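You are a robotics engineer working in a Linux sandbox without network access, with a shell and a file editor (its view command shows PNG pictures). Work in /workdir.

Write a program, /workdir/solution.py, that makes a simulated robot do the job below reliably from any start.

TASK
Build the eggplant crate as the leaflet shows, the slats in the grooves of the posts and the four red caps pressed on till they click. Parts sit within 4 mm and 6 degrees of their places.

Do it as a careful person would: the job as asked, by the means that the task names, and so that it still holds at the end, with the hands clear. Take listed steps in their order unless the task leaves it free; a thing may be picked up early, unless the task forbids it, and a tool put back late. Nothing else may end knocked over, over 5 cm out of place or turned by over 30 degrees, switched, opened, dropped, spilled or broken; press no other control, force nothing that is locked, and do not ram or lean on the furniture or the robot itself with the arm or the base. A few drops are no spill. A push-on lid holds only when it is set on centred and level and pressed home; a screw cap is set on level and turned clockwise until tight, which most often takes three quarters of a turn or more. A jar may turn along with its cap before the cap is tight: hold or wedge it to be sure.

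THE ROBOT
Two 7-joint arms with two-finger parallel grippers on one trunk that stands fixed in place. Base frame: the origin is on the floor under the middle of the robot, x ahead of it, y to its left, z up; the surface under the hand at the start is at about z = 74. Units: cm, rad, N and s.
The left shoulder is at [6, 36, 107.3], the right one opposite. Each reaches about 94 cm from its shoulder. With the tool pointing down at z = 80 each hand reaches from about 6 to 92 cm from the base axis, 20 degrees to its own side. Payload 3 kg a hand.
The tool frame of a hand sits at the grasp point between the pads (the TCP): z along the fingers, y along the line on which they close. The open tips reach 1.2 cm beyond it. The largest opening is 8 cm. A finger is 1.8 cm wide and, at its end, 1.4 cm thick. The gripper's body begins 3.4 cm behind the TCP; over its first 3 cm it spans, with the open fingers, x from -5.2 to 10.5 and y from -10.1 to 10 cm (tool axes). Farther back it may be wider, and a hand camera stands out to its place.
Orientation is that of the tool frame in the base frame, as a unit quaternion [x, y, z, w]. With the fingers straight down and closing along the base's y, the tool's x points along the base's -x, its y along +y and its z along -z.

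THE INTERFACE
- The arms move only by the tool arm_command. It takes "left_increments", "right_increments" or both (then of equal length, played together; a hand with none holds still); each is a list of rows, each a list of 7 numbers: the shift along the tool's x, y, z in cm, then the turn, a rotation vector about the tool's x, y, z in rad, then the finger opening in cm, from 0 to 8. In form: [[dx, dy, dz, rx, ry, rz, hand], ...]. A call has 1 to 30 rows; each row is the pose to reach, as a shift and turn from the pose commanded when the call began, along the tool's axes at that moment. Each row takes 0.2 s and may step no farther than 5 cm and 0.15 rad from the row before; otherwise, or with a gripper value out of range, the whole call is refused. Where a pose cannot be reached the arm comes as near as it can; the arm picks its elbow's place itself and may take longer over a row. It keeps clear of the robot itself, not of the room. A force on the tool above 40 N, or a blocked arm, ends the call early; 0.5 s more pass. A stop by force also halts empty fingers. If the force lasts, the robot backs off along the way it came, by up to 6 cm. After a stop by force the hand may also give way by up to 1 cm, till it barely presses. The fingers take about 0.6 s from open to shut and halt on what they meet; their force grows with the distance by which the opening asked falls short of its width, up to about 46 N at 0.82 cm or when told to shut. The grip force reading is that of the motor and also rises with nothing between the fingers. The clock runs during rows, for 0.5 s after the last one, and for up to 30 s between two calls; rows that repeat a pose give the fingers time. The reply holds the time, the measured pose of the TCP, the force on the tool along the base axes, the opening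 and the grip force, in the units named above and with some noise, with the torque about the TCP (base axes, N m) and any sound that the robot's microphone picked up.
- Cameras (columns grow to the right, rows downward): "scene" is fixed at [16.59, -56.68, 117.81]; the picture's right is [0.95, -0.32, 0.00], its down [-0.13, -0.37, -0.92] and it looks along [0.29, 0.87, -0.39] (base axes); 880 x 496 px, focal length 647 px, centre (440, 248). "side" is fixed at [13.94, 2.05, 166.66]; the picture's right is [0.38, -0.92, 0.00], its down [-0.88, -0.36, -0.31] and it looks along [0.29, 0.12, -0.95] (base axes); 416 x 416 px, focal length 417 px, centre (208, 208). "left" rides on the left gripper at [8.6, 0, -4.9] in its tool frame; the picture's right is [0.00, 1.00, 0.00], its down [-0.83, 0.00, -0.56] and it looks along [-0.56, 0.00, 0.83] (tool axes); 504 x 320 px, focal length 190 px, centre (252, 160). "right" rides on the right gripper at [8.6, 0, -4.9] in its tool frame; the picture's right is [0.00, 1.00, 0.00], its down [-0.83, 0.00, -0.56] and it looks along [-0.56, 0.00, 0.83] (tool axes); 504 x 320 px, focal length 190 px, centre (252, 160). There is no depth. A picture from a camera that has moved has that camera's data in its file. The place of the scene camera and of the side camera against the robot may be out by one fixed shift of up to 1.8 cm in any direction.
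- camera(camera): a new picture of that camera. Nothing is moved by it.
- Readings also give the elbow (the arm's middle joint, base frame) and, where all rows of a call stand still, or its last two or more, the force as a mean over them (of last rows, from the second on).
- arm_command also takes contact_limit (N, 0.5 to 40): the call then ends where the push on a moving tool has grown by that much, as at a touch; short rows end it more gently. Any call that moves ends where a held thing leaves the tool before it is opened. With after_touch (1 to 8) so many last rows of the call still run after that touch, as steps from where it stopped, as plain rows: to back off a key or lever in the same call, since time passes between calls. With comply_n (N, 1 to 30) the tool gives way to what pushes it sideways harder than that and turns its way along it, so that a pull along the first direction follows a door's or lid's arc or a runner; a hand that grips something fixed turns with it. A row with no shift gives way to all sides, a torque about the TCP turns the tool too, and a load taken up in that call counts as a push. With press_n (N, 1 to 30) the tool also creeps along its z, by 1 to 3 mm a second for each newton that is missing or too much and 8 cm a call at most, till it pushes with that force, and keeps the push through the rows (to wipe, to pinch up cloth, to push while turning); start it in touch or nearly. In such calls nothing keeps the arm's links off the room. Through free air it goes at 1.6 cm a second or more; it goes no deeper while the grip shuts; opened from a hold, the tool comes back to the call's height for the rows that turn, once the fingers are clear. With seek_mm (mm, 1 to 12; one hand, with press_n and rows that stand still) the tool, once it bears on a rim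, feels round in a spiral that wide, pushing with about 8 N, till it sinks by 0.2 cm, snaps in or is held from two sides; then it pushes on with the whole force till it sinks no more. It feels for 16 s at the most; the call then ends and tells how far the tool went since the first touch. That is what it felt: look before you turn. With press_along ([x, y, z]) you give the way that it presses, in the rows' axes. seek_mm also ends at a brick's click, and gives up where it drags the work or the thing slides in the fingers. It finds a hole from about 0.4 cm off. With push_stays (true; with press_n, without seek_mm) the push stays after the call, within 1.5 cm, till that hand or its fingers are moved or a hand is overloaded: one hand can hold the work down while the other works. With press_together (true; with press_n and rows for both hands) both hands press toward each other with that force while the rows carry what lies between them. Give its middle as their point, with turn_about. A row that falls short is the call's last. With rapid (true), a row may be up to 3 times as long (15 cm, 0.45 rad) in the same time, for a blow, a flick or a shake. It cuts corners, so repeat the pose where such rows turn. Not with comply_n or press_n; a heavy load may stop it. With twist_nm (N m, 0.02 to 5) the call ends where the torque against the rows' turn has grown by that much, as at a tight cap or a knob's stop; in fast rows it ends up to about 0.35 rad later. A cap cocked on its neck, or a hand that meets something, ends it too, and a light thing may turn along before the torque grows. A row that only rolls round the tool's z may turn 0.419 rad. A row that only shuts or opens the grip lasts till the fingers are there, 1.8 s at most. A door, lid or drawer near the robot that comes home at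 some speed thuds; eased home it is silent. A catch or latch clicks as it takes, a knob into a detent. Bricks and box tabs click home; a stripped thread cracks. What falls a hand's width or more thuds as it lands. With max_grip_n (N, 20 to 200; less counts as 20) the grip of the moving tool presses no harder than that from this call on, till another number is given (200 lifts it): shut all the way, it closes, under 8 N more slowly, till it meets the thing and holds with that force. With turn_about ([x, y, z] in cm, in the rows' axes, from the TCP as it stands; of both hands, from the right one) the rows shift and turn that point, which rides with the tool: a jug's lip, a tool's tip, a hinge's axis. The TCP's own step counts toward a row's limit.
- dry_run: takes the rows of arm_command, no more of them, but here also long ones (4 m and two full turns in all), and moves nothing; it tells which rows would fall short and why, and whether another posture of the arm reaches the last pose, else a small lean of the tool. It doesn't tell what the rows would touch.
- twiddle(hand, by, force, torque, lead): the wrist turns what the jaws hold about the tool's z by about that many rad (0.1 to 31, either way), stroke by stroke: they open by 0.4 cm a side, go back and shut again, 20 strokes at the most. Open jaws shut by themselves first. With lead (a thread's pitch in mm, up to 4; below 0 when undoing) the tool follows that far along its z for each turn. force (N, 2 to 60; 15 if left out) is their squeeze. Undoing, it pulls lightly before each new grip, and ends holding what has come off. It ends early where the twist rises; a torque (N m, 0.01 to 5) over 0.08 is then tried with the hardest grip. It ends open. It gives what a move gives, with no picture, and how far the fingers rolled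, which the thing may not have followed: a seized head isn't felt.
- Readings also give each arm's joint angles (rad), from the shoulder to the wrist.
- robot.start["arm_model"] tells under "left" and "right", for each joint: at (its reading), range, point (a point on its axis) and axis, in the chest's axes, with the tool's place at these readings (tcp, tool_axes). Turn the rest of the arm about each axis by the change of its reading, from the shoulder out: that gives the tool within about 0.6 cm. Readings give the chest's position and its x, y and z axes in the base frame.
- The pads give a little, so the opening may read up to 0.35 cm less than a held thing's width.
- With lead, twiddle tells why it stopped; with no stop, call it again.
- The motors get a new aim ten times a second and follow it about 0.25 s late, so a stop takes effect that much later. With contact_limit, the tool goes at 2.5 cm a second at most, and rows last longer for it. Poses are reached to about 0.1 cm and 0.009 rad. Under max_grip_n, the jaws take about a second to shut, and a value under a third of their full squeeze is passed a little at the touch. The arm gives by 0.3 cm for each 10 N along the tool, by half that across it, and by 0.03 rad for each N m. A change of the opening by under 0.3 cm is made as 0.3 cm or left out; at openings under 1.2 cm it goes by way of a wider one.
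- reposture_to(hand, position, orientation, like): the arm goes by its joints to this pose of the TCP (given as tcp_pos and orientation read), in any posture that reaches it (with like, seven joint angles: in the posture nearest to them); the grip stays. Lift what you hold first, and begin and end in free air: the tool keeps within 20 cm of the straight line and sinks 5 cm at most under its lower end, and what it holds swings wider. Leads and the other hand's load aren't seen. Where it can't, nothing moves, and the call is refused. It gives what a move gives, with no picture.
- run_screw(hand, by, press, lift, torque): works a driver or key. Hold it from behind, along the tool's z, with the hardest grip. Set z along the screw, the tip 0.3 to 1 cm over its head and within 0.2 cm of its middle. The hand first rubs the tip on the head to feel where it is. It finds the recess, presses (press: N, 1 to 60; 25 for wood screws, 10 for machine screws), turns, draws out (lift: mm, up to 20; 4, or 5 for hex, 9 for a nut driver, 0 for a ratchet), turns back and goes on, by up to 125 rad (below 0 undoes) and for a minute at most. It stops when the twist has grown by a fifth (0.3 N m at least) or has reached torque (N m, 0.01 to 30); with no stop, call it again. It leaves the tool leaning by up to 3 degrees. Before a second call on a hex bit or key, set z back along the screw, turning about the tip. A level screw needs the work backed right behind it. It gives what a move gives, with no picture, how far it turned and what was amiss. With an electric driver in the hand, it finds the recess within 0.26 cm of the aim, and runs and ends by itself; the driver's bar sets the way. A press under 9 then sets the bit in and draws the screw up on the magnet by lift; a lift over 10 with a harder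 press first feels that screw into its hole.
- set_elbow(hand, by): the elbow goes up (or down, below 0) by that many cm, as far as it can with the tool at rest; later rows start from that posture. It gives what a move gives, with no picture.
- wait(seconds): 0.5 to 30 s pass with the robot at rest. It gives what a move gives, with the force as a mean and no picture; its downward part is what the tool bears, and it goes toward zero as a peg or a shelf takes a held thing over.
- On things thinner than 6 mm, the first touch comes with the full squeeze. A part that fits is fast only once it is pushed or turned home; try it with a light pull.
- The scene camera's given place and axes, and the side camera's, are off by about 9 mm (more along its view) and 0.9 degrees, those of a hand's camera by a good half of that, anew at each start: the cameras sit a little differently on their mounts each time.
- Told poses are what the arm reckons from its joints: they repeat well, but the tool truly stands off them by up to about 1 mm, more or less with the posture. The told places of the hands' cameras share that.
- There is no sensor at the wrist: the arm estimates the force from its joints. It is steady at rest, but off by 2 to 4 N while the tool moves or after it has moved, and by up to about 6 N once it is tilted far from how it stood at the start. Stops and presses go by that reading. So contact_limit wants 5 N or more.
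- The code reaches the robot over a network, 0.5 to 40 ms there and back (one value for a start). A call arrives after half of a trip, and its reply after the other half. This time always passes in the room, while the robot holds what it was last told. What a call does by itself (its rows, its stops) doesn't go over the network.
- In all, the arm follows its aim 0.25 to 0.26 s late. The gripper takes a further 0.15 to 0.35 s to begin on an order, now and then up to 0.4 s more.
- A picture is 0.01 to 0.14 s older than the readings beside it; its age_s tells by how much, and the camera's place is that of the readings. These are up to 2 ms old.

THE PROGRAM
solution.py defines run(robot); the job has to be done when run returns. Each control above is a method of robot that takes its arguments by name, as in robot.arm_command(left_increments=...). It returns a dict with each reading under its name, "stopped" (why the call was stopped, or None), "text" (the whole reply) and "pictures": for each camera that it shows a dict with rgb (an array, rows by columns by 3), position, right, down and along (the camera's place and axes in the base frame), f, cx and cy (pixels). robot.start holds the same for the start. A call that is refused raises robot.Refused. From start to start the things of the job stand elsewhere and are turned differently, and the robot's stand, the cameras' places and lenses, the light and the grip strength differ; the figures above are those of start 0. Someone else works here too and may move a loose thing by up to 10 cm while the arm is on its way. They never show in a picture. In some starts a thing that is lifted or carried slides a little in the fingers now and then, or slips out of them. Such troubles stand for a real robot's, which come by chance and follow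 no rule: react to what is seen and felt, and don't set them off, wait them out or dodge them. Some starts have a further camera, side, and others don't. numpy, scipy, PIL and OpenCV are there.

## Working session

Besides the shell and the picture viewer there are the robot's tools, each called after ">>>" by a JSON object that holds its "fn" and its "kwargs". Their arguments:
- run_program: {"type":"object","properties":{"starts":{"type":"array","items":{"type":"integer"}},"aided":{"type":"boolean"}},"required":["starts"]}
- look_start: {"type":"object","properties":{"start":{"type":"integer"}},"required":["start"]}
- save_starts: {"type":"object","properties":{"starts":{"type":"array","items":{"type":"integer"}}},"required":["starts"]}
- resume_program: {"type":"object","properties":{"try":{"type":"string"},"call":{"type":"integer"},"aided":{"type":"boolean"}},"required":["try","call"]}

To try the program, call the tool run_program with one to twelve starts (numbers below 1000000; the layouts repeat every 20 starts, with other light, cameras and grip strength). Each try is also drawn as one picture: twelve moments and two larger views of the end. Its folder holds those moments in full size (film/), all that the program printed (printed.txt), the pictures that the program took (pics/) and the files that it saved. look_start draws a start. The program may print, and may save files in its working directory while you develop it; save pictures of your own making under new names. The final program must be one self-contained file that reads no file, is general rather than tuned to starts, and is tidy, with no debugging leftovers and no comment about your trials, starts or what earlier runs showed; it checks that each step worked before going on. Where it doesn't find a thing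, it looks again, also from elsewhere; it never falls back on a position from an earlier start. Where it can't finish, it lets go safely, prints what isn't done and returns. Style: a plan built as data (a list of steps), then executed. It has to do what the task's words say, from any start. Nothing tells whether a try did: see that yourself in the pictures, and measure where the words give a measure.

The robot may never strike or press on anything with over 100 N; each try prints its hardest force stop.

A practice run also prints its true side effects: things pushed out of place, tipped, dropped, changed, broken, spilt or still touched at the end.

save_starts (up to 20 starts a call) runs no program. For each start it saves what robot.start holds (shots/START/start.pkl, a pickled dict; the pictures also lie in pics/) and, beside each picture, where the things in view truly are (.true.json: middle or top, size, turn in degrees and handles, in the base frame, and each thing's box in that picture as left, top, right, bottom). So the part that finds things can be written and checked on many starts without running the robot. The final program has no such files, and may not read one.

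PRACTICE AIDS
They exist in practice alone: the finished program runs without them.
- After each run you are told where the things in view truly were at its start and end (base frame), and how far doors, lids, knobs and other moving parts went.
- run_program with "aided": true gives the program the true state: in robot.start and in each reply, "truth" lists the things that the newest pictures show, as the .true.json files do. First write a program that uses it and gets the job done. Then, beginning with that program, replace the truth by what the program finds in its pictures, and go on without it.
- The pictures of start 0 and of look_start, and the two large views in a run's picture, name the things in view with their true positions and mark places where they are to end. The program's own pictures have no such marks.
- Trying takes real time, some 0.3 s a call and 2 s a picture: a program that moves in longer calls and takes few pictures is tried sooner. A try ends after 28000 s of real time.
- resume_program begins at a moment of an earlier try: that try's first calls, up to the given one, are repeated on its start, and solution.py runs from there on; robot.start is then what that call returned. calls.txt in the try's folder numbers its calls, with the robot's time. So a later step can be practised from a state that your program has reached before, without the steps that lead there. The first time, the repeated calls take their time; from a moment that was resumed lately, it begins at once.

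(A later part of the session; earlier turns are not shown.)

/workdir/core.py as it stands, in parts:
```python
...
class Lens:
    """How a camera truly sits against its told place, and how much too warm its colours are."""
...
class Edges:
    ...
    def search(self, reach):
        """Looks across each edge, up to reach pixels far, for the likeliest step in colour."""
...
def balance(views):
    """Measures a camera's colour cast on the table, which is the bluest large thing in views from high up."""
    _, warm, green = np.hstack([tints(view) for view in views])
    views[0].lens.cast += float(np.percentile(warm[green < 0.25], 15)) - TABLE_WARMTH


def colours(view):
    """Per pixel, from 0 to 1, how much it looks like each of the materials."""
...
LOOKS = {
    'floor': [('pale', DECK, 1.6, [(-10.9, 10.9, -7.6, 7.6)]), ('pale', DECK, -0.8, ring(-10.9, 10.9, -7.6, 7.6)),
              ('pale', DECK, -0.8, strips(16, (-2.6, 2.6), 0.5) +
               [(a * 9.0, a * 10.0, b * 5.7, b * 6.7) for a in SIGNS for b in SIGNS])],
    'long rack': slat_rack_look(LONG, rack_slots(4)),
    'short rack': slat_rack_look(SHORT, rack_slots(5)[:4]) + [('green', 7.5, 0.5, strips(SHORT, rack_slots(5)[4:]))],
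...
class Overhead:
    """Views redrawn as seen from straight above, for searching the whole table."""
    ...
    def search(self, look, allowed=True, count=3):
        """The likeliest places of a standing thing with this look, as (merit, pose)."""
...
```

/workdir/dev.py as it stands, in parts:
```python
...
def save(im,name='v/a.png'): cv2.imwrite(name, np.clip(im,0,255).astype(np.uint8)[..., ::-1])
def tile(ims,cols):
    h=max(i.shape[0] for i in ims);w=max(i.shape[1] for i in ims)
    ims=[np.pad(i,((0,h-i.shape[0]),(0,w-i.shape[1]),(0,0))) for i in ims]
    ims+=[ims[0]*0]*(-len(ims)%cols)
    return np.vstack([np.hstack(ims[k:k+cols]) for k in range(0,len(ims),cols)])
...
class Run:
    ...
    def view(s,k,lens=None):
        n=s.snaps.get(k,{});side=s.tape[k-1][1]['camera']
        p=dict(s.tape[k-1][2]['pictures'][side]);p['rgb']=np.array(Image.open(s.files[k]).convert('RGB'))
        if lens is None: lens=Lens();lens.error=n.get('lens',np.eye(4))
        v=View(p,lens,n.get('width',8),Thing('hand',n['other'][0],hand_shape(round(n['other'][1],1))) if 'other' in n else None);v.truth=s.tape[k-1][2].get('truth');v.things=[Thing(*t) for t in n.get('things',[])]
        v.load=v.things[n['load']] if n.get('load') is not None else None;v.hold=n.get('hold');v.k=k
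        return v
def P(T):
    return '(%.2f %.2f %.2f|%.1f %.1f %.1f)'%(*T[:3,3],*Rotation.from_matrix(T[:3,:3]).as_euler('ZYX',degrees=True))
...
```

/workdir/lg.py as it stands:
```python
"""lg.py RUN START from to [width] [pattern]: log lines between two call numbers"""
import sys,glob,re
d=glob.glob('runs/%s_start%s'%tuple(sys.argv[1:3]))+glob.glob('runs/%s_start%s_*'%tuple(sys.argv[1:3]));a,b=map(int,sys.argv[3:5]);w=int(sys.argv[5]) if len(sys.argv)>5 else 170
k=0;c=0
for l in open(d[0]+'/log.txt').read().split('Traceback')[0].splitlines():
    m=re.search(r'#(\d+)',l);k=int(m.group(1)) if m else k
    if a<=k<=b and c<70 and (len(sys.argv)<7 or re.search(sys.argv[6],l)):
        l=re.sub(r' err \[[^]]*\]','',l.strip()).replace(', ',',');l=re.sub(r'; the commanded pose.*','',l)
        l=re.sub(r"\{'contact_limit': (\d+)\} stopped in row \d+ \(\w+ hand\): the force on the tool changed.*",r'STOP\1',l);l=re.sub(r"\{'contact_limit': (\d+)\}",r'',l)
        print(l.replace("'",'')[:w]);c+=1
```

```bash
cd /workdir && python lg.py 029 129 0 42 220 | head -80; cat parts/c_vision.py | sed -n 195,343p
```

```text
== survey #0 t 0
#1 r (41.94 -42.07 105.99|49.9 -9.7 0.1) w 8.01 F [-1.06,-0.44,-0.13] ey -44
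#2 l (44.02 17.96 109.95|-0.0 19.8 -0.1) w 8.01 F [-0.27,-1.23,-0.34] ey 33
#4 l (60.08 18.03 109.96|0.0 15.1 0.1) w 8.01 F [-0.39,-0.24,0.21] ey 34
#7 l (66.49 25.77 87.31|0.1 -0.1 0.2) w 8.01 F [-0.09,-0.64,-1.01] ey 36
#10 l (71.02 27.78 87.61|70.2 24.9 0.1) w 8.01 F [-0.3,-0.83,0.39] ey 38
#13 l (70.24 29.50 87.30|-89.8 0.1 -0.2) w 8.01 F [-0.1,-0.03,-0.19] ey 41
#16 l (72.91 28.38 87.27|-134.8 0.1 -0.3) w 8.01 F [-0.4,0.37,-1.11] ey 42
#19 l (72.62 23.35 87.37|-45.0 30.1 -0.0) w 8.01 F [0.69,0.31,-0.31] ey 30
#22 l (53.74 5.31 89.68|-20.0 15.3 -0.0) w 8.01 F [0.84,0.25,0.19] ey 29
#25 l (54.98 -9.74 89.70|-19.9 14.9 -0.0) w 8.01 F [1.3,-0.1,-0.82] ey 22
#28 l (51.71 26.50 89.69|-19.9 14.9 -0.0) w 8.01 F [-0.68,-1.13,-0.44] ey 35
fit #29 floor 1 v10 (69.67 24.80 74.00|82.6 -0.0 -0.0) d [-1.03 0.42 -0.00|-0.0 -0.0 1.6] sup 0.85 10663 lens [-0.07 -0.13 0.92|0.2 -0.8 -0.1]
fit #29 floor 1 v14 (69.67 24.80 74.00|82.6 -0.0 -0.0) d [-1.03 0.42 -0.00|-0.0 -0.0 1.6] sup 0.85 10668 lens [-0.07 -0.13 0.92|0.2 -0.8 -0.1]
fit #29 pads 1 v14 (-0.00 0.00 1000.00|-0.0 0.0 0.0) d [-0.00 0.00 -0.00|0.0 0.0 -0.0] sup 0.89 770 lens [-0.07 -0.13 0.92|0.2 -0.8 -0.1]
fit #29 floor 1 v10 (69.85 25.26 73.99|82.5 0.1 -0.0) d [-0.55 0.32 -0.01|-0.0 0.1 1.5] sup 0.55 10196 lens [-0.09 0.20 -0.17|1.0 -1.5 -0.5]
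fit #29 floor 1 v14 (69.82 25.23 74.00|82.8 0.0 -0.0) d [-0.58 0.34 -0.00|-0.0 0.0 1.8] sup 0.51 10267 lens [-0.14 0.32 -0.01|1.2 -1.3 -0.4]
fit #29 pads 1 v14 (-0.00 0.00 1000.00|-0.0 0.0 0.0) d [-0.00 -0.00 0.00|0.0 0.0 0.0] sup 0.27 677 lens [-0.14 0.32 -0.01|1.2 -1.3 -0.4]
fit #29 floor 1 v10 (69.75 24.95 73.99|82.7 -0.0 -0.0) d [-0.87 0.37 -0.01|-0.0 -0.0 1.7] sup 0.83 10697 lens [0.08 -0.06 0.95|0.2 -0.9 -0.2]
fit #29 floor 1 v14 (69.67 24.80 73.99|82.6 -0.0 -0.0) d [-1.03 0.42 -0.01|-0.0 -0.0 1.6] sup 0.85 10667 lens [-0.07 -0.13 0.92|0.2 -0.9 -0.1]
fit #29 pads 1 v14 (-0.00 0.00 1000.00|-0.0 0.0 0.0) d [-0.00 0.00 -0.00|0.0 0.0 -0.0] sup 0.89 770 lens [-0.07 -0.13 0.92|0.2 -0.9 -0.1]
fit #29 floor 1 v10 (69.91 25.75 74.00|84.1 -0.0 0.0) d [-0.05 0.34 0.00|0.0 -0.0 3.1] sup 0.47 9806 lens [-0.50 0.93 -1.08|2.1 -0.6 -2.1]
fit #29 floor 1 v14 (69.93 25.73 74.00|84.1 -0.0 0.0) d [-0.07 0.31 -0.00|0.0 -0.0 3.1] sup 0.49 9821 lens [-0.49 0.95 -1.04|2.3 -0.7 -1.8]
fit #29 pads 1 v14 (-0.00 -0.00 1000.00|-0.0 0.0 0.0) d [-0.00 -0.00 0.00|0.0 0.0 0.0] sup 0.33 598 lens [-0.49 0.95 -1.04|2.3 -0.7 -1.8]
fit #29 floor 1 v10 (69.97 25.47 73.99|83.7 -0.1 -0.0) d [-0.31 0.23 -0.01|-0.0 -0.1 2.7] sup 0.56 10998 lens [-0.29 0.35 1.42|0.2 0.5 -1.3]
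fit #29 floor 1 v14 (69.80 25.24 73.99|83.5 -0.0 -0.0) d [-0.57 0.37 -0.01|-0.0 -0.1 2.5] sup 0.67 10844 lens [-0.26 0.16 1.09|0.3 -0.1 -1.0]
fit #29 pads 1 v14 (-0.00 -0.00 1000.00|-0.0 0.0 0.0) d [0.00 -0.00 -0.00|0.0 -0.0 -0.0] sup 0.40 791 lens [-0.26 0.16 1.09|0.3 -0.1 -1.0]
fit #29 floor 1 v20 (69.67 24.80 74.00|82.6 -0.0 -0.0) d [-1.03 0.43 -0.00|-0.0 -0.0 1.6] sup 0.85 10667 lens [-0.07 -0.14 0.92|0.2 -0.9 -0.1]
fit #29 pads 1 v20 (-0.00 -0.00 1000.00|-0.0 0.0 0.0) d [-0.00 0.00 -0.00|0.0 0.0 -0.0] sup 0.88 1923 lens [-0.07 -0.14 0.92|0.2 -0.9 -0.1]
best long rack (53.49 4.63 73.99|-0.2 -0.0 -0.0) d [-1.01 -0.37 -0.01|-0.0 -0.0 -0.2] 0.62
best long rack (53.49 4.63 73.99|-0.2 0.0 -0.0) d [0.00 -0.00 0.00|-0.0 0.0 0.0] 0.62
best short rack (55.37 -9.15 74.02|173.4 -0.0 -0.0) d [0.47 -0.80 0.02|-0.0 -0.0 -0.6] 0.31
best short rack (55.57 -8.90 74.02|175.6 -0.0 -0.0) d [-0.17 -0.28 0.01|-0.0 -0.0 2.2] 0.33
best short rack (56.84 -0.46 73.98|-179.8 -0.0 0.0) d [-0.62 -8.51 -0.04|0.0 0.0 4.6] 0.54
best post rack (52.32 25.85 73.98|0.3 -0.0 0.0) d [-0.18 -0.40 -0.02|0.0 -0.0 0.3] 0.54
best post rack (52.35 25.48 73.99|0.4 -0.0 0.0) d [0.03 -0.36 0.01|-0.0 -0.0 0.0] 0.70
best leaflet (83.23 30.75 74.01|6.4 -0.0 0.0) d [0.02 15.98 0.01|0.0 -0.0 0.4] 0.60
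best leaflet (82.46 30.89 74.02|6.6 -0.0 0.0) d [-0.75 0.23 0.01|0.0 -0.0 0.2] 0.97
best long slat (53.52 9.71 74.78|-0.3 -0.2 -0.7) d [0.02 -0.02 -0.01|-0.7 -0.2 -0.1] 0.65
best long slat (53.48 6.38 74.78|-0.4 0.4 0.1) d [-0.01 0.05 -0.01|0.1 0.4 -0.2] 0.40
best long slat (53.46 2.96 74.79|-0.2 -0.0 0.4) d [-0.03 0.03 0.00|0.4 -0.0 -0.1] 0.53
best long slat (53.45 -0.46 74.78|-0.2 -0.2 -0.2) d [-0.02 0.01 -0.01|-0.2 -0.2 -0.0] 0.56
best short slat (56.87 -7.33 74.78|-179.1 0.1 -0.1) d [-0.01 0.07 -0.00|-0.1 0.1 0.7] 0.26
best short slat (56.77 -3.90 74.78|180.0 0.2 0.1) d [0.09 0.04 -0.00|0.1 0.2 -0.2] 0.47
best short slat (56.75 -0.49 74.78|-179.9 -0.3 0.2) d [0.09 0.03 -0.00|0.2 -0.3 -0.1] 0.91
best short slat (56.82 2.95 74.78|179.7 0.1 0.1) d [0.02 -0.01 -0.01|0.1 0.1 -0.5] 0.93
best divider (56.75 6.33 74.78|-179.9 -0.1 -0.1) d [0.07 0.01 -0.01|-0.1 -0.1 -0.1] 0.45
best post (52.18 33.53 75.94|-88.7 0.1 -0.1) d [-0.11 -0.05 -0.00|-0.0 0.1 -89.1] 0.93
best post (52.22 28.14 75.95|1.3 0.1 -0.0) d [-0.12 -0.04 0.01|-0.0 0.1 0.9] 0.92
best post (52.25 22.72 75.94|-88.8 -0.1 -0.1) d [-0.12 -0.06 -0.00|-0.1 0.0 -89.2] 0.93
best post (52.35 17.34 75.95|-179.0 0.1 0.0) d [-0.05 -0.04 0.01|0.2 -0.0 -179.4] 0.94
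best cap (42.44 39.81 74.04|-28.3 0.7 0.8) d [0.01 0.11 -0.06|0.9 0.5 -28.3] 0.97
best cap (42.43 39.81 74.00|-29.3 0.0 0.0) d [-0.00 -0.01 0.00|0.0 0.0 -1.0] 0.96
best cap (44.57 46.42 74.03|56.0 0.0 0.7) d [-0.01 0.14 -0.07|0.6 0.4 56.0] 0.84
best cap (44.59 46.43 74.00|55.7 -0.0 0.0) d [0.02 -0.00 -0.00|0.0 -0.0 -0.3] 0.84
best cap (45.17 32.38 74.48|37.4 1.1 1.8) d [-0.05 -0.12 0.38|1.3 1.7 37.4] 0.87
best cap (45.19 32.38 74.39|37.5 0.0 -0.0) d [0.02 -0.02 0.00|-0.0 0.0 0.1] 0.86
best cap (73.81 2.64 73.99|9.8 0.1 0.2) d [0.20 -0.03 -0.11|0.2 0.1 9.8] 0.91
best cap (73.82 2.64 74.00|10.4 -0.0 0.0) d [0.01 0.00 -0.00|0.0 -0.0 0.6] 0.91
#31 l (41.97 33.95 103.94|0.1 0.0 -0.1) w 8.01 F [0.52,-0.37,-0.42] ey 32
#33 r (51.93 -0.50 88.86|-0.1 0.1 -0.2) w 8.01 F [0.49,0.83,-1.4] ey -25
truth #34 OFF long slat [60.0,55.5,77.0] d[6.5,45.8,0.0] tilt 0; OFF short slat [56.7,9.7,77.0] d[-0.1,6.8,0.0] tilt 0; OFF long slat [60.4,52.1,77.0] d[6.9,42.4,0.0] tilt 0; OFF short slat [56.7,6.3,77.0] d[-0.1,3.4,0.0
#36 r (56.51 -0.13 89.68|130.0 20.2 0.3) w 8.01 F [-0.9,-0.76,-0.78] ey -24
#39 r (53.54 -9.63 86.37|69.8 -19.9 -0.1) w 8.01 F [-0.16,0.15,-0.45] ey -33
fit #40 short rack 6 v3 (56.84 -0.46 73.98|-179.8 -0.0 0.0) d [0.00 -0.00 -0.00|-0.0 0.0 0.0] sup 0.44 3949 lens [-0.25 -0.28 -0.56|0.2 -0.0 0.1]
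fit #40 floor 1 v3 (69.67 24.80 74.00|82.6 -0.0 -0.0) d [0.00 -0.00 0.00|-0.0 0.0 0.0] sup 0.83 1549 lens [-0.25 -0.28 -0.56|0.2 -0.0 0.1]
fit #40 short rack 6 v6 (56.84 -0.46 73.98|-179.8 -0.0 0.0) d [0.00 -0.00 0.00|0.0 0.0 0.0] sup 0.42 3938 lens [-0.23 -0.32 -0.59|0.3 -0.0 0.2]
fit #40 floor 1 v6 (69.67 24.80 74.00|82.6 -0.0 -0.0) d [-0.00 0.00 -0.00|-0.0 -0.0 -0.0] sup 0.82 1547 lens [-0.23 -0.32 -0.59|0.3 -0.0 0.2]
fit #40 pads 1 v6 (-0.00 -0.00 1000.00|-0.0 0.0 0.0) d [0.00 -0.00 -0.00|-0.0 -0.0 0.0] sup 0.51 468 lens [-0.23 -0.32 -0.59|0.3 -0.0 0.2]
fit #40 short rack 6 v3 (56.84 -0.46 73.98|-179.8 -0.0 0.0) d [0.00 0.00 -0.00|-0.0 0.0 0.0] sup 0.44 3962 lens [-0.28 -0.19 -0.54|0.3 -0.0 0.1]
                to_camera = inv(view.pose) @ groups[i].pivot
                q = apply(to_camera, p)
                miss = ((edges.pixels - view.centre - view.focal * q[:, :2] / q[:, 2:]) * n).sum(1) + edges.offset
                by_point = view.focal / q[:, 2:] * np.c_[n, -(n * q[:, :2]).sum(1) / q[:, 2]]
                by_shift, by_camera = by_point @ to_camera[:3, :3], -np.c_[by_point, np.cross(q, by_point)]
                slopes = np.c_[by_shift, np.cross(p, by_shift), by_camera, by_camera]
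                weight = edges.weight / (1 + ((miss if again else edges.offset) / (0.2 * reach)) ** 2) ** 2
                columns = (6 * np.array([[i], [count], [count + 1 + k]]) + np.arange(6)).ravel()
                normal[np.ix_(columns, columns)] += slopes.T @ (slopes * weight[:, None])
                pull[columns] += slopes.T @ (weight * miss)
            steps = np.linalg.solve(normal, pull).reshape(-1, 6)
            for group, step in zip(groups, steps):
                group.move_to(group.pivot @ twist(step))
            if lens:
                lens.error = lens.error @ twist(steps[count])
            for view, step in zip(views, steps[count + 1:]):
                view.slack = view.slack @ twist(step)


def calibrate(views, groups, scenery):
    """Finds how the views' camera sits on its mount, from the groups and from the hand's own pads. Gives how well these then agree."""
    lens, pad_views, tried = views[0].lens, [view.of_pads() for view in views[:4]], []
    for depth in (0, -1, 1, -2, 2):
        lens.error = shift(z=depth)
        for group in groups:
            group.move_to(group.origin)
        fit(views, groups, scenery, (6, 5, 4, 3), lens, 20)
        fit(views + pad_views, groups + [Group([PADS], RIGID)], scenery, (5, 4, 3, 3, 2, 2), lens)
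        merit = support(views, groups[0].things, scenery, creases=True)[0] + 0.3 * support(pad_views, [PADS], [])[0]
        tried.append((merit, lens.error, [group.pivot for group in groups]))
    merit, lens.error, pivots = max(tried, key=lambda result: result[0])
    for group, pivot in zip(groups, pivots):
        group.move_to(pivot)
    fit(views + [view.of_pads() for view in views], groups + [Group([PADS], RIGID)], scenery, (3, 2, 2, 2), lens)
    return merit / 1.3


def ramp(value, low, high):
    return np.clip((value - low) / (high - low), 0, 1)


def tints(view):
    """Per pixel, how bright, how warm and how green it is."""
    light = np.log(view.soft + 10)
    return light.mean(2), light[..., 0] - light[..., 2] - view.lens.cast, light[..., 1] - light[..., ::2].mean(2)


def balance(views):
    """Measures a camera's colour cast on the table, which is the bluest large thing in views from high up."""
    _, warm, green = np.hstack([tints(view) for view in views])
    views[0].lens.cast += float(np.percentile(warm[green < 0.25], 15)) - TABLE_WARMTH


def colours(view):
    """Per pixel, from 0 to 1, how much it looks like each of the materials."""
    bright, warm, green = tints(view)
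    table = ramp(warm, -0.05, -0.15) * ramp(green, 0.35, 0.25)
    bright = bright - np.median(bright[table > 0.5] if (table > 0.5).any() else bright)
    red = ramp(warm, 0.45, 0.6) * ramp(green, -0.08, -0.18)
    wood = ramp(warm, 0.05, 0.25) * ramp(green, 0.45, 0.3) * (1 - red)
    return {'table': table, 'red': red, 'wood': wood, 'pale': wood * ramp(bright, -0.8, 0.3), 'dark': wood * ramp(bright, 0.2, -0.2),
            'green': ramp(green, 0.3, 0.45) * ramp(warm, -0.35, -0.2), 'paper': ramp(bright, -0.3, -0.1) * ramp(abs(warm - 0.09), 0.28, 0.18)}


def ring(x0, x1, y0, y1, width=1.2):
    return [(x0 - width, x0, y0, y1), (x1, x1 + width, y0, y1), (x0, x1, y0 - width, y0), (x0, x1, y1, y1 + width)]


def strips(length, places, width=0.7):
    return [(-length / 2, length / 2, y - width / 2, y + width / 2) for y in places]


def slat_rack_look(length, slots):
    top, between = RACK_BED + SLAT_HEIGHT - 0.4, [y + d for y in slots for d in (-1.0, 1.0)]
    beyond = [(a * (length / 2 + 0.4), a * (length / 2 + 1.6), y - 0.35, y + 0.35) for a in SIGNS for y in slots]
    return [('pale', top, 1.5, strips(length, slots)), ('pale', top, -1.0, strips(length, between)), ('pale', top, -0.5, beyond)]


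# How the things look from above: (material, height, weight, rectangles x0, x1, y0, y1).
LOOKS = {
    'floor': [('pale', DECK, 1.6, [(-10.9, 10.9, -7.6, 7.6)]), ('pale', DECK, -0.8, ring(-10.9, 10.9, -7.6, 7.6)),
              ('pale', DECK, -0.8, strips(16, (-2.6, 2.6), 0.5) +
               [(a * 9.0, a * 10.0, b * 5.7, b * 6.7) for a in SIGNS for b in SIGNS])],
    'long rack': slat_rack_look(LONG, rack_slots(4)),
    'short rack': slat_rack_look(SHORT, rack_slots(5)[:4]) + [('green', 7.5, 0.5, strips(SHORT, rack_slots(5)[4:]))],
    'post rack': [('dark', 0.5, 1, [(-8, 2.25, -10.7, 10.7)]), ('wood', 0.5, -1, ring(-8, 2.25, -10.7, 10.7)),
                  ('wood', 11.0, 0.5, strips(2.4, (8.1, 2.7, -2.7, -8.1), 2.4))],
    'leaflet': [('paper', 0.6, 1, [(0, 1.0, -20.9, 20.9)]), ('table', 0.6, 0.7, [(-1.2, -0.2, -20.9, 20.9)]),
                ('paper', 0.6, -0.3, [(0, 1.0, 21.2, 23), (0, 1.0, -23, -21.2)])],
}


class Overhead:
    """Views redrawn as seen from straight above, for searching the whole table."""
    CELL = 0.25

    def __init__(self, views, area=(15, 100, -30, 75)):
        self.views, self.colours, self.maps = views, [colours(view) for view in views], {}
        self.grid = np.dstack(np.meshgrid(np.arange(*area[:2], self.CELL), np.arange(*area[2:], self.CELL)))

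    def map(self, material, height):
        if (material, height) not in self.maps:
            points, total, count = np.dstack([self.grid, np.full(self.grid.shape[:2], TABLE + height)]), 0, 1e-6
            for view, colour in zip(self.views, self.colours):
                pixels = view.project(points)
                seen = view.shows(pixels) * (sample(view.mask(view.fingers), pixels) < 0.5)
                total, count = total + seen * sample(colour[material], pixels), count + seen
            self.maps[material, height] = (total / count).astype(np.float32)
        return self.maps[material, height]

    def wall(self, beyond):
        """The table's left edge, where the wall stands, as a line (normal x, normal y, distance) past y = beyond."""
        table, y, best = self.map('table', 0), self.grid[:, 0, 1], (0.0, np.array([0, 1.0, self.grid[-1, 0, 1]]))
        fall = np.maximum(np.roll(table, 2, axis=0) - np.roll(table, -2, axis=0), 0)[:, abs(self.grid[0, :, 0] - 60) < 22]
        for slope in np.arange(-0.2, 0.2, 0.005):
            shear = np.float32([[1, 0, 0], [-slope, 1, slope * fall.shape[1] / 2]])
            merit = cv2.warpAffine(fall, shear, fall.shape[::-1]).mean(1) * (y > beyond) * (y < y[-4])
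            if merit.max() > best[0]:
                near = merit * (abs(y - y[merit.argmax()]) < 0.8)
                best = merit.max(), np.array([-slope, 1, near @ y / near.sum() - slope * 60]) / np.hypot(slope, 1)
        return best[1]

    def near_edge(self):
        """The x at which the table begins."""
        share = self.map('table', 0)[abs(self.grid[:, 0, 1] - 20) < 30].mean(0)
        return self.grid[0, (np.roll(share, -3) - share)[:-3].argmax() + 3, 0]

    def search(self, look, allowed=True, count=3):
        """The likeliest places of a standing thing with this look, as (merit, pose)."""
        half = int(max(np.hypot(r[i], r[j]) for *_, rectangles in look for r in rectangles for i in (0, 1) for j in (2, 3)) / self.CELL) + 2
        kernels = {}
        for material, height, weight, rectangles in look:
            layer = np.zeros((2 * half + 1, 2 * half + 1), np.float32)
            for rectangle in rectangles:
                x0, x1, y0, y1 = np.round(np.array(rectangle) / self.CELL).astype(int) + half
                layer[min(y0, y1):max(y0, y1) + 1, min(x0, x1):max(x0, x1) + 1] = 1
            kernels[material, height] = kernels.get((material, height), 0) + weight * layer / layer.sum()
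        best, best_yaw = np.full(self.grid.shape[:2], -1.0), np.zeros(self.grid.shape[:2])
        for yaw in range(0, 360, 3):
            turning = cv2.getRotationMatrix2D((half, half), -yaw, 1)
            merit = sum(cv2.filter2D(self.map(*key), -1, cv2.warpAffine(kernel, turning, kernel.shape), borderType=cv2.BORDER_CONSTANT)
                        for key, kernel in kernels.items())
            best_yaw, best = np.where(merit > best, yaw, best_yaw), np.maximum(merit, best)
        best, found = np.where(allowed, best, -1), []
        for _ in range(count):
            cell = np.unravel_index(best.argmax(), best.shape)
            found.append((best[cell], upright(*self.grid[cell], TABLE, best_yaw[cell])))
            best[np.linalg.norm(self.grid - self.grid[cell], axis=2) < 2.5] = -1
        return found
```

```bash
cd /workdir && cat t76.py t77.py t59.py dev.py | head -150
```

```text
"""whole survey offline: t76.py part [cast]"""
from dev import *
import sys,re
Lens.cast=0.0
cast=float(sys.argv[2]) if len(sys.argv)>2 else 0
dirs=sorted((d[5:] for d in glob.glob('runs/02[02678]_start*') if glob.glob(d+'/state_00_*') and glob.glob(d+'/state_01_*') and os.path.exists(d+'/tape.pkl')),key=lambda d:int(re.search(r'start(\d+)',d).group(1))%20)
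for d in dirs[int(sys.argv[1])::2]:
    r=Run(d);old=state(d,1);j=state(d,1);end=int(re.search(r'call(\d+)',glob.glob('runs/'+d+'/state_01_*')[0]).group(1))
    ks=[k for k in r.calls if r.tape[k-1][1]['camera']=='left' and k<=end];lens=j.left.lens=Lens()
    views=[r.view(k,lens) for k in ks];t=time.time()
    for v in views: v.soft=np.minimum(v.soft*np.exp(np.float32([cast/2,0,-cast/2])),255)
    j.parts,j.base,j.fixtures=[],{},{}
    try:
        balance(views[:2]);j.find_fixtures(views[:2]);first=j.fixtures['leaflet'].pose
        c=calibrate(views,[Group([j.fixtures['floor']],STANDING)],j.things())
        for kind in RACKS: j.locate(views,j.fixtures[kind])
        j.locate_leaflet(views);o=Overhead(views);j.wall[:],j.edge=o.wall(j.fixtures['long rack'].pose[1,3]+5),o.near_edge();j.find_caps(views)
    except Trouble as e: print(d,e);continue
    f=lambda T:'(%.1f %.1f %.1f)'%(*T[:2,3],yaw_of(T));lf=j.fixtures['leaflet']
    off=max(np.linalg.norm(j.fixtures[k].pose[:2,3]-old.fixtures[k].pose[:2,3]) for k in ('floor',*RACKS));caps=[p for p in j.parts if p.kind=='cap']
    print('%2d'%(int(re.search(r'start(\d+)',d).group(1))%20),d[:13],'cast %.2f'%lens.cast,'first off %.1f'%apart(first,lf.pose)[0],f(lf.pose),'%.2f'%support(views,[lf],j.things())[0],'off %.2f'%off,'wall %.1f %.3f edge %.1f'%(j.wall[2]-j.wall[0]*50,j.wall[0],j.edge),'caps',len(caps),'%.0fs'%(time.time()-t),flush=True)
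from dev import *
import sys,re
Lens.cast=0.0
dirs=sorted((d[5:] for d in glob.glob('runs/02[02678]_start*') if glob.glob(d+'/state_00_*') and glob.glob(d+'/state_01_*') and os.path.exists(d+'/tape.pkl')),key=lambda d:int(re.search(r'start(\d+)',d).group(1))%20)
rng=np.random.default_rng(int(sys.argv[1]));n=0
for d in dirs[int(sys.argv[1])::2]:
  r=Run(d);old=state(d,1)
  for cast in (0,rng.choice([-0.2,0.2])):
    j=state(d,1);ks=[k for k in r.calls if r.tape[k-1][1]['camera']=='left'][:2];lens=j.left.lens=Lens()
    views=[r.view(k,lens) for k in ks];t=time.time();gain=rng.uniform(0.8,1.15) if cast else 1
    for v in views: v.soft=np.minimum(v.soft*np.exp(np.float32([cast/2,0,-cast/2]))*np.float32(gain),255)
    j.parts,j.base,j.fixtures=[],{},{};balance(views);j.find_fixtures(views);n+=1
    off={k:round(np.linalg.norm(j.fixtures[k].pose[:2,3]-old.fixtures[k].pose[:2,3]),1) for k in j.fixtures};w=j.wall[2]-j.wall[0]*50-old.wall[2]+old.wall[0]*50
    if max(off.values())>1.9 or abs(w)>1: print(d[:13],cast,'%.2f'%gain,off,'wall %.1f'%w,flush=True)
print(n,'done')
import sys
from dev import *
r=Run(sys.argv[1]);ims=[]
for k in map(int,sys.argv[2].split(',')):
    v=r.view(k)
    crop=eval(sys.argv[3]) if len(sys.argv)>3 else None
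    z=2 if crop is None else 3
    im=overlay(v,v.things if len(sys.argv)>4 else [],z,crop)
    cv2.putText(im,str(k),(5,20),0,0.7,(255,255,0),2)
    ims.append(im)
save(tile(ims,2))
from core import *
import pickle,glob,time
def overlay(view, things, zoom=3, crop=None, scenery=None):
    im = cv2.resize(view.rgb, None, fx=zoom, fy=zoom, interpolation=cv2.INTER_CUBIC).clip(0, 255).astype(np.uint8)
    for t in things:
        e=Edges(view,t,scenery or things)
        for p, oo in zip(e.pixels, e.outline):
            u = ((p + 0.5) * zoom - 0.5) * 16
            cv2.circle(im, (int(u[0]), int(u[1])), 10, (255, 0, 255) if oo else (0, 255, 255), -1, cv2.LINE_AA, 4)
    if crop is not None:
        x0,y0,x1,y1=[int(c*zoom) for c in crop]; im=im[max(y0,0):y1,max(x0,0):x1]
    return im
def save(im,name='v/a.png'): cv2.imwrite(name, np.clip(im,0,255).astype(np.uint8)[..., ::-1])
def tile(ims,cols):
    h=max(i.shape[0] for i in ims);w=max(i.shape[1] for i in ims)
    ims=[np.pad(i,((0,h-i.shape[0]),(0,w-i.shape[1]),(0,0))) for i in ims]
    ims+=[ims[0]*0]*(-len(ims)%cols)
    return np.vstack([np.hstack(ims[k:k+cols]) for k in range(0,len(ims),cols)])
def edge_report(views,things,scenery,minn=15,key=None):
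    acc={}
    for v in views:
      for t in things:
        m=Edges(v,t,scenery).search(3)
        if len(m.index)<3: continue
        M=inv(v.pose)@t.pose;p=t.shape.points[m.index];q=apply(M,p);n=m.normals
        b=(v.focal/q[:,2:]*np.c_[n,-(n*q[:,:2]).sum(1)/q[:,2]])@M[:3,:3]
        for e in np.unique(t.shape.edge[m.index]):
            s=t.shape.edge[m.index]==e
            A=acc.setdefault((t.kind,e),[t.shape,[],[],[]]);A[1].append(b[s]);A[2].append(m.offset[s]);A[3].append(m.weight[s])
    for (kind,e),(sh,b,r,w) in acc.items():
        b,r,w=np.vstack(b),np.concatenate(r),np.concatenate(w)
        if w.sum()<minn: continue
        x=np.zeros(3)
        for c in (2,1,0.6,0.6,0.6):
            ww=w/(1+((r-b@x)/c)**2)**2
            H=b.T@(b*ww[:,None]);x=np.linalg.solve(H+np.eye(3)*30,b.T@(ww*r))
        sd=np.sqrt(np.diag(np.linalg.inv(H+np.eye(3)*30)))
        P=sh.points[sh.edge==e];mid=P.mean(0);ax=np.argmax(abs(sh.tangents[sh.edge==e][0]))
        if key and not key(mid,ax,x): continue
        print(kind,' '.join('%s=%.2f%+.2f%s'%('xyz'[a],mid[a],x[a],'?' if sd[a]>0.03 else '') if a!=ax else '(%.1f)'%mid[a] for a in range(3)),'n',int(w.sum()))

import json
from PIL import Image
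import os
class Run:
    def __init__(s,d):
        s.d=d=(glob.glob('runs/'+d)+glob.glob('runs/'+d+'*'))[0];s.start,s.tape=pickle.load(open(d+'/tape.pkl','rb'))
        s.snaps=pickle.load(open(d+'/snaps.pkl','rb')) if os.path.exists(d+'/snaps.pkl') else {}
        files=sorted((f for f in glob.glob(d+'/pics/*.png') if not os.path.basename(f).startswith('000_')),key=lambda f:int(os.path.basename(f).split('_')[0]))
        s.calls=[k+1 for k,t in enumerate(s.tape) if t[0]=='camera'];s.files=dict(zip(s.calls,files[-len(s.calls):]))
    def view(s,k,lens=None):
        n=s.snaps.get(k,{});side=s.tape[k-1][1]['camera']
        p=dict(s.tape[k-1][2]['pictures'][side]);p['rgb']=np.array(Image.open(s.files[k]).convert('RGB'))
        if lens is None: lens=Lens();lens.error=n.get('lens',np.eye(4))
        v=View(p,lens,n.get('width',8),Thing('hand',n['other'][0],hand_shape(round(n['other'][1],1))) if 'other' in n else None);v.truth=s.tape[k-1][2].get('truth');v.things=[Thing(*t) for t in n.get('things',[])]
        v.load=v.things[n['load']] if n.get('load') is not None else None;v.hold=n.get('hold');v.k=k
        return v
def P(T):
    return '(%.2f %.2f %.2f|%.1f %.1f %.1f)'%(*T[:3,3],*Rotation.from_matrix(T[:3,:3]).as_euler('ZYX',degrees=True))
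def D(T):
    d=untwist(T);return '[%.2f %.2f %.2f|%.1f %.1f %.1f]'%(*d[:3],*np.degrees(d[3:]))
class _Rob:
    def __init__(s,start): s.start=start
def state(run,step):
    import core
    f=glob.glob('runs/%s/state_%02d_*'%(run,step))[0]
    class U(pickle.Unpickler):
        def persistent_load(s,p): return getattr(core,p[1]) if p[0]=='c' else SHAPES[p[1]] if p[0]=='s' else None
    return U(open(f,'rb')).load()
def stock(run,call):
    import core
    f='runs/%s/stock_call%d.pkl'%(run,call)
    class U(pickle.Unpickler):
        def persistent_load(s,p): return getattr(core,p[1]) if p[0]=='c' else SHAPES[p[1]] if p[0]=='s' else None
    j=U(open(f,'rb')).load();j.left.chain.wall=j.right.chain.wall=j.wall
    return j
def show(j,r):
    if not r.part: return 'NONE'
    return ' '.join(map(str,('%.1f'%r.cost,r.seat.name,r.seat.cost,'w%.1f'%r.grip.width,'firm' if r.grip.firm else 'rough',np.round(coordinates(r.part.pose@r.grip.approach)).astype(int).tolist(),np.round(coordinates(j.seat_pose(r.seat)@r.twirl@r.grip.tool)).astype(int).tolist())))
```

```bash
cd /workdir && cat > t78.py <<'E'
from dev import *
import sys
Lens.cast=0.0
d=sys.argv[1];r=Run(d);ks=[k for k in r.calls if r.tape[k-1][1]['camera']=='left'][:2];lens=Lens()
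views=[r.view(k,lens) for k in ks];balance(views);print('cast',lens.cast)
o=Overhead(views)
for kind in ('floor','long rack','short rack','post rack'):
    print(kind,[(round(float(m),2),P(T)) for m,T in o.search(LOOKS[kind],True,4)])
ims=[cv2.resize(v.rgb,None,fx=1.5,fy=1.5) for v in views]+[cv2.resize(np.dstack([colours(v)['pale']]*3)*255,None,fx=1.5,fy=1.5) for v in views]
save(tile(ims,2))
E
python t78.py 029_start129 2>&1 | tail
```

```text
cast 0.00909493327140809
floor [(0.56, '(70.25 25.75 74.00|81.0 0.0 0.0)'), (0.39, '(70.00 23.25 74.00|-99.0 0.0 0.0)'), (0.39, '(70.75 28.25 74.00|81.0 0.0 0.0)'), (0.34, '(51.25 -21.00 74.00|-93.0 0.0 0.0)')]
long rack [(0.65, '(54.50 5.00 74.00|0.0 0.0 0.0)'), (0.65, '(58.50 5.00 74.00|0.0 0.0 0.0)'), (0.6, '(61.00 52.25 74.00|6.0 0.0 0.0)'), (0.5, '(60.75 55.75 74.00|6.0 0.0 0.0)')]
short rack [(1.48, '(57.00 3.25 74.00|0.0 0.0 0.0)'), (1.06, '(59.50 3.25 74.00|-3.0 0.0 0.0)'), (1.06, '(54.50 3.25 74.00|3.0 0.0 0.0)'), (1.01, '(56.75 6.75 74.00|0.0 0.0 0.0)')]
post rack [(1.12, '(52.50 26.25 74.00|0.0 0.0 0.0)'), (0.92, '(46.75 26.25 74.00|180.0 0.0 0.0)'), (0.85, '(49.25 26.25 74.00|162.0 0.0 0.0)'), (0.85, '(52.50 31.50 74.00|0.0 0.0 0.0)')]
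```

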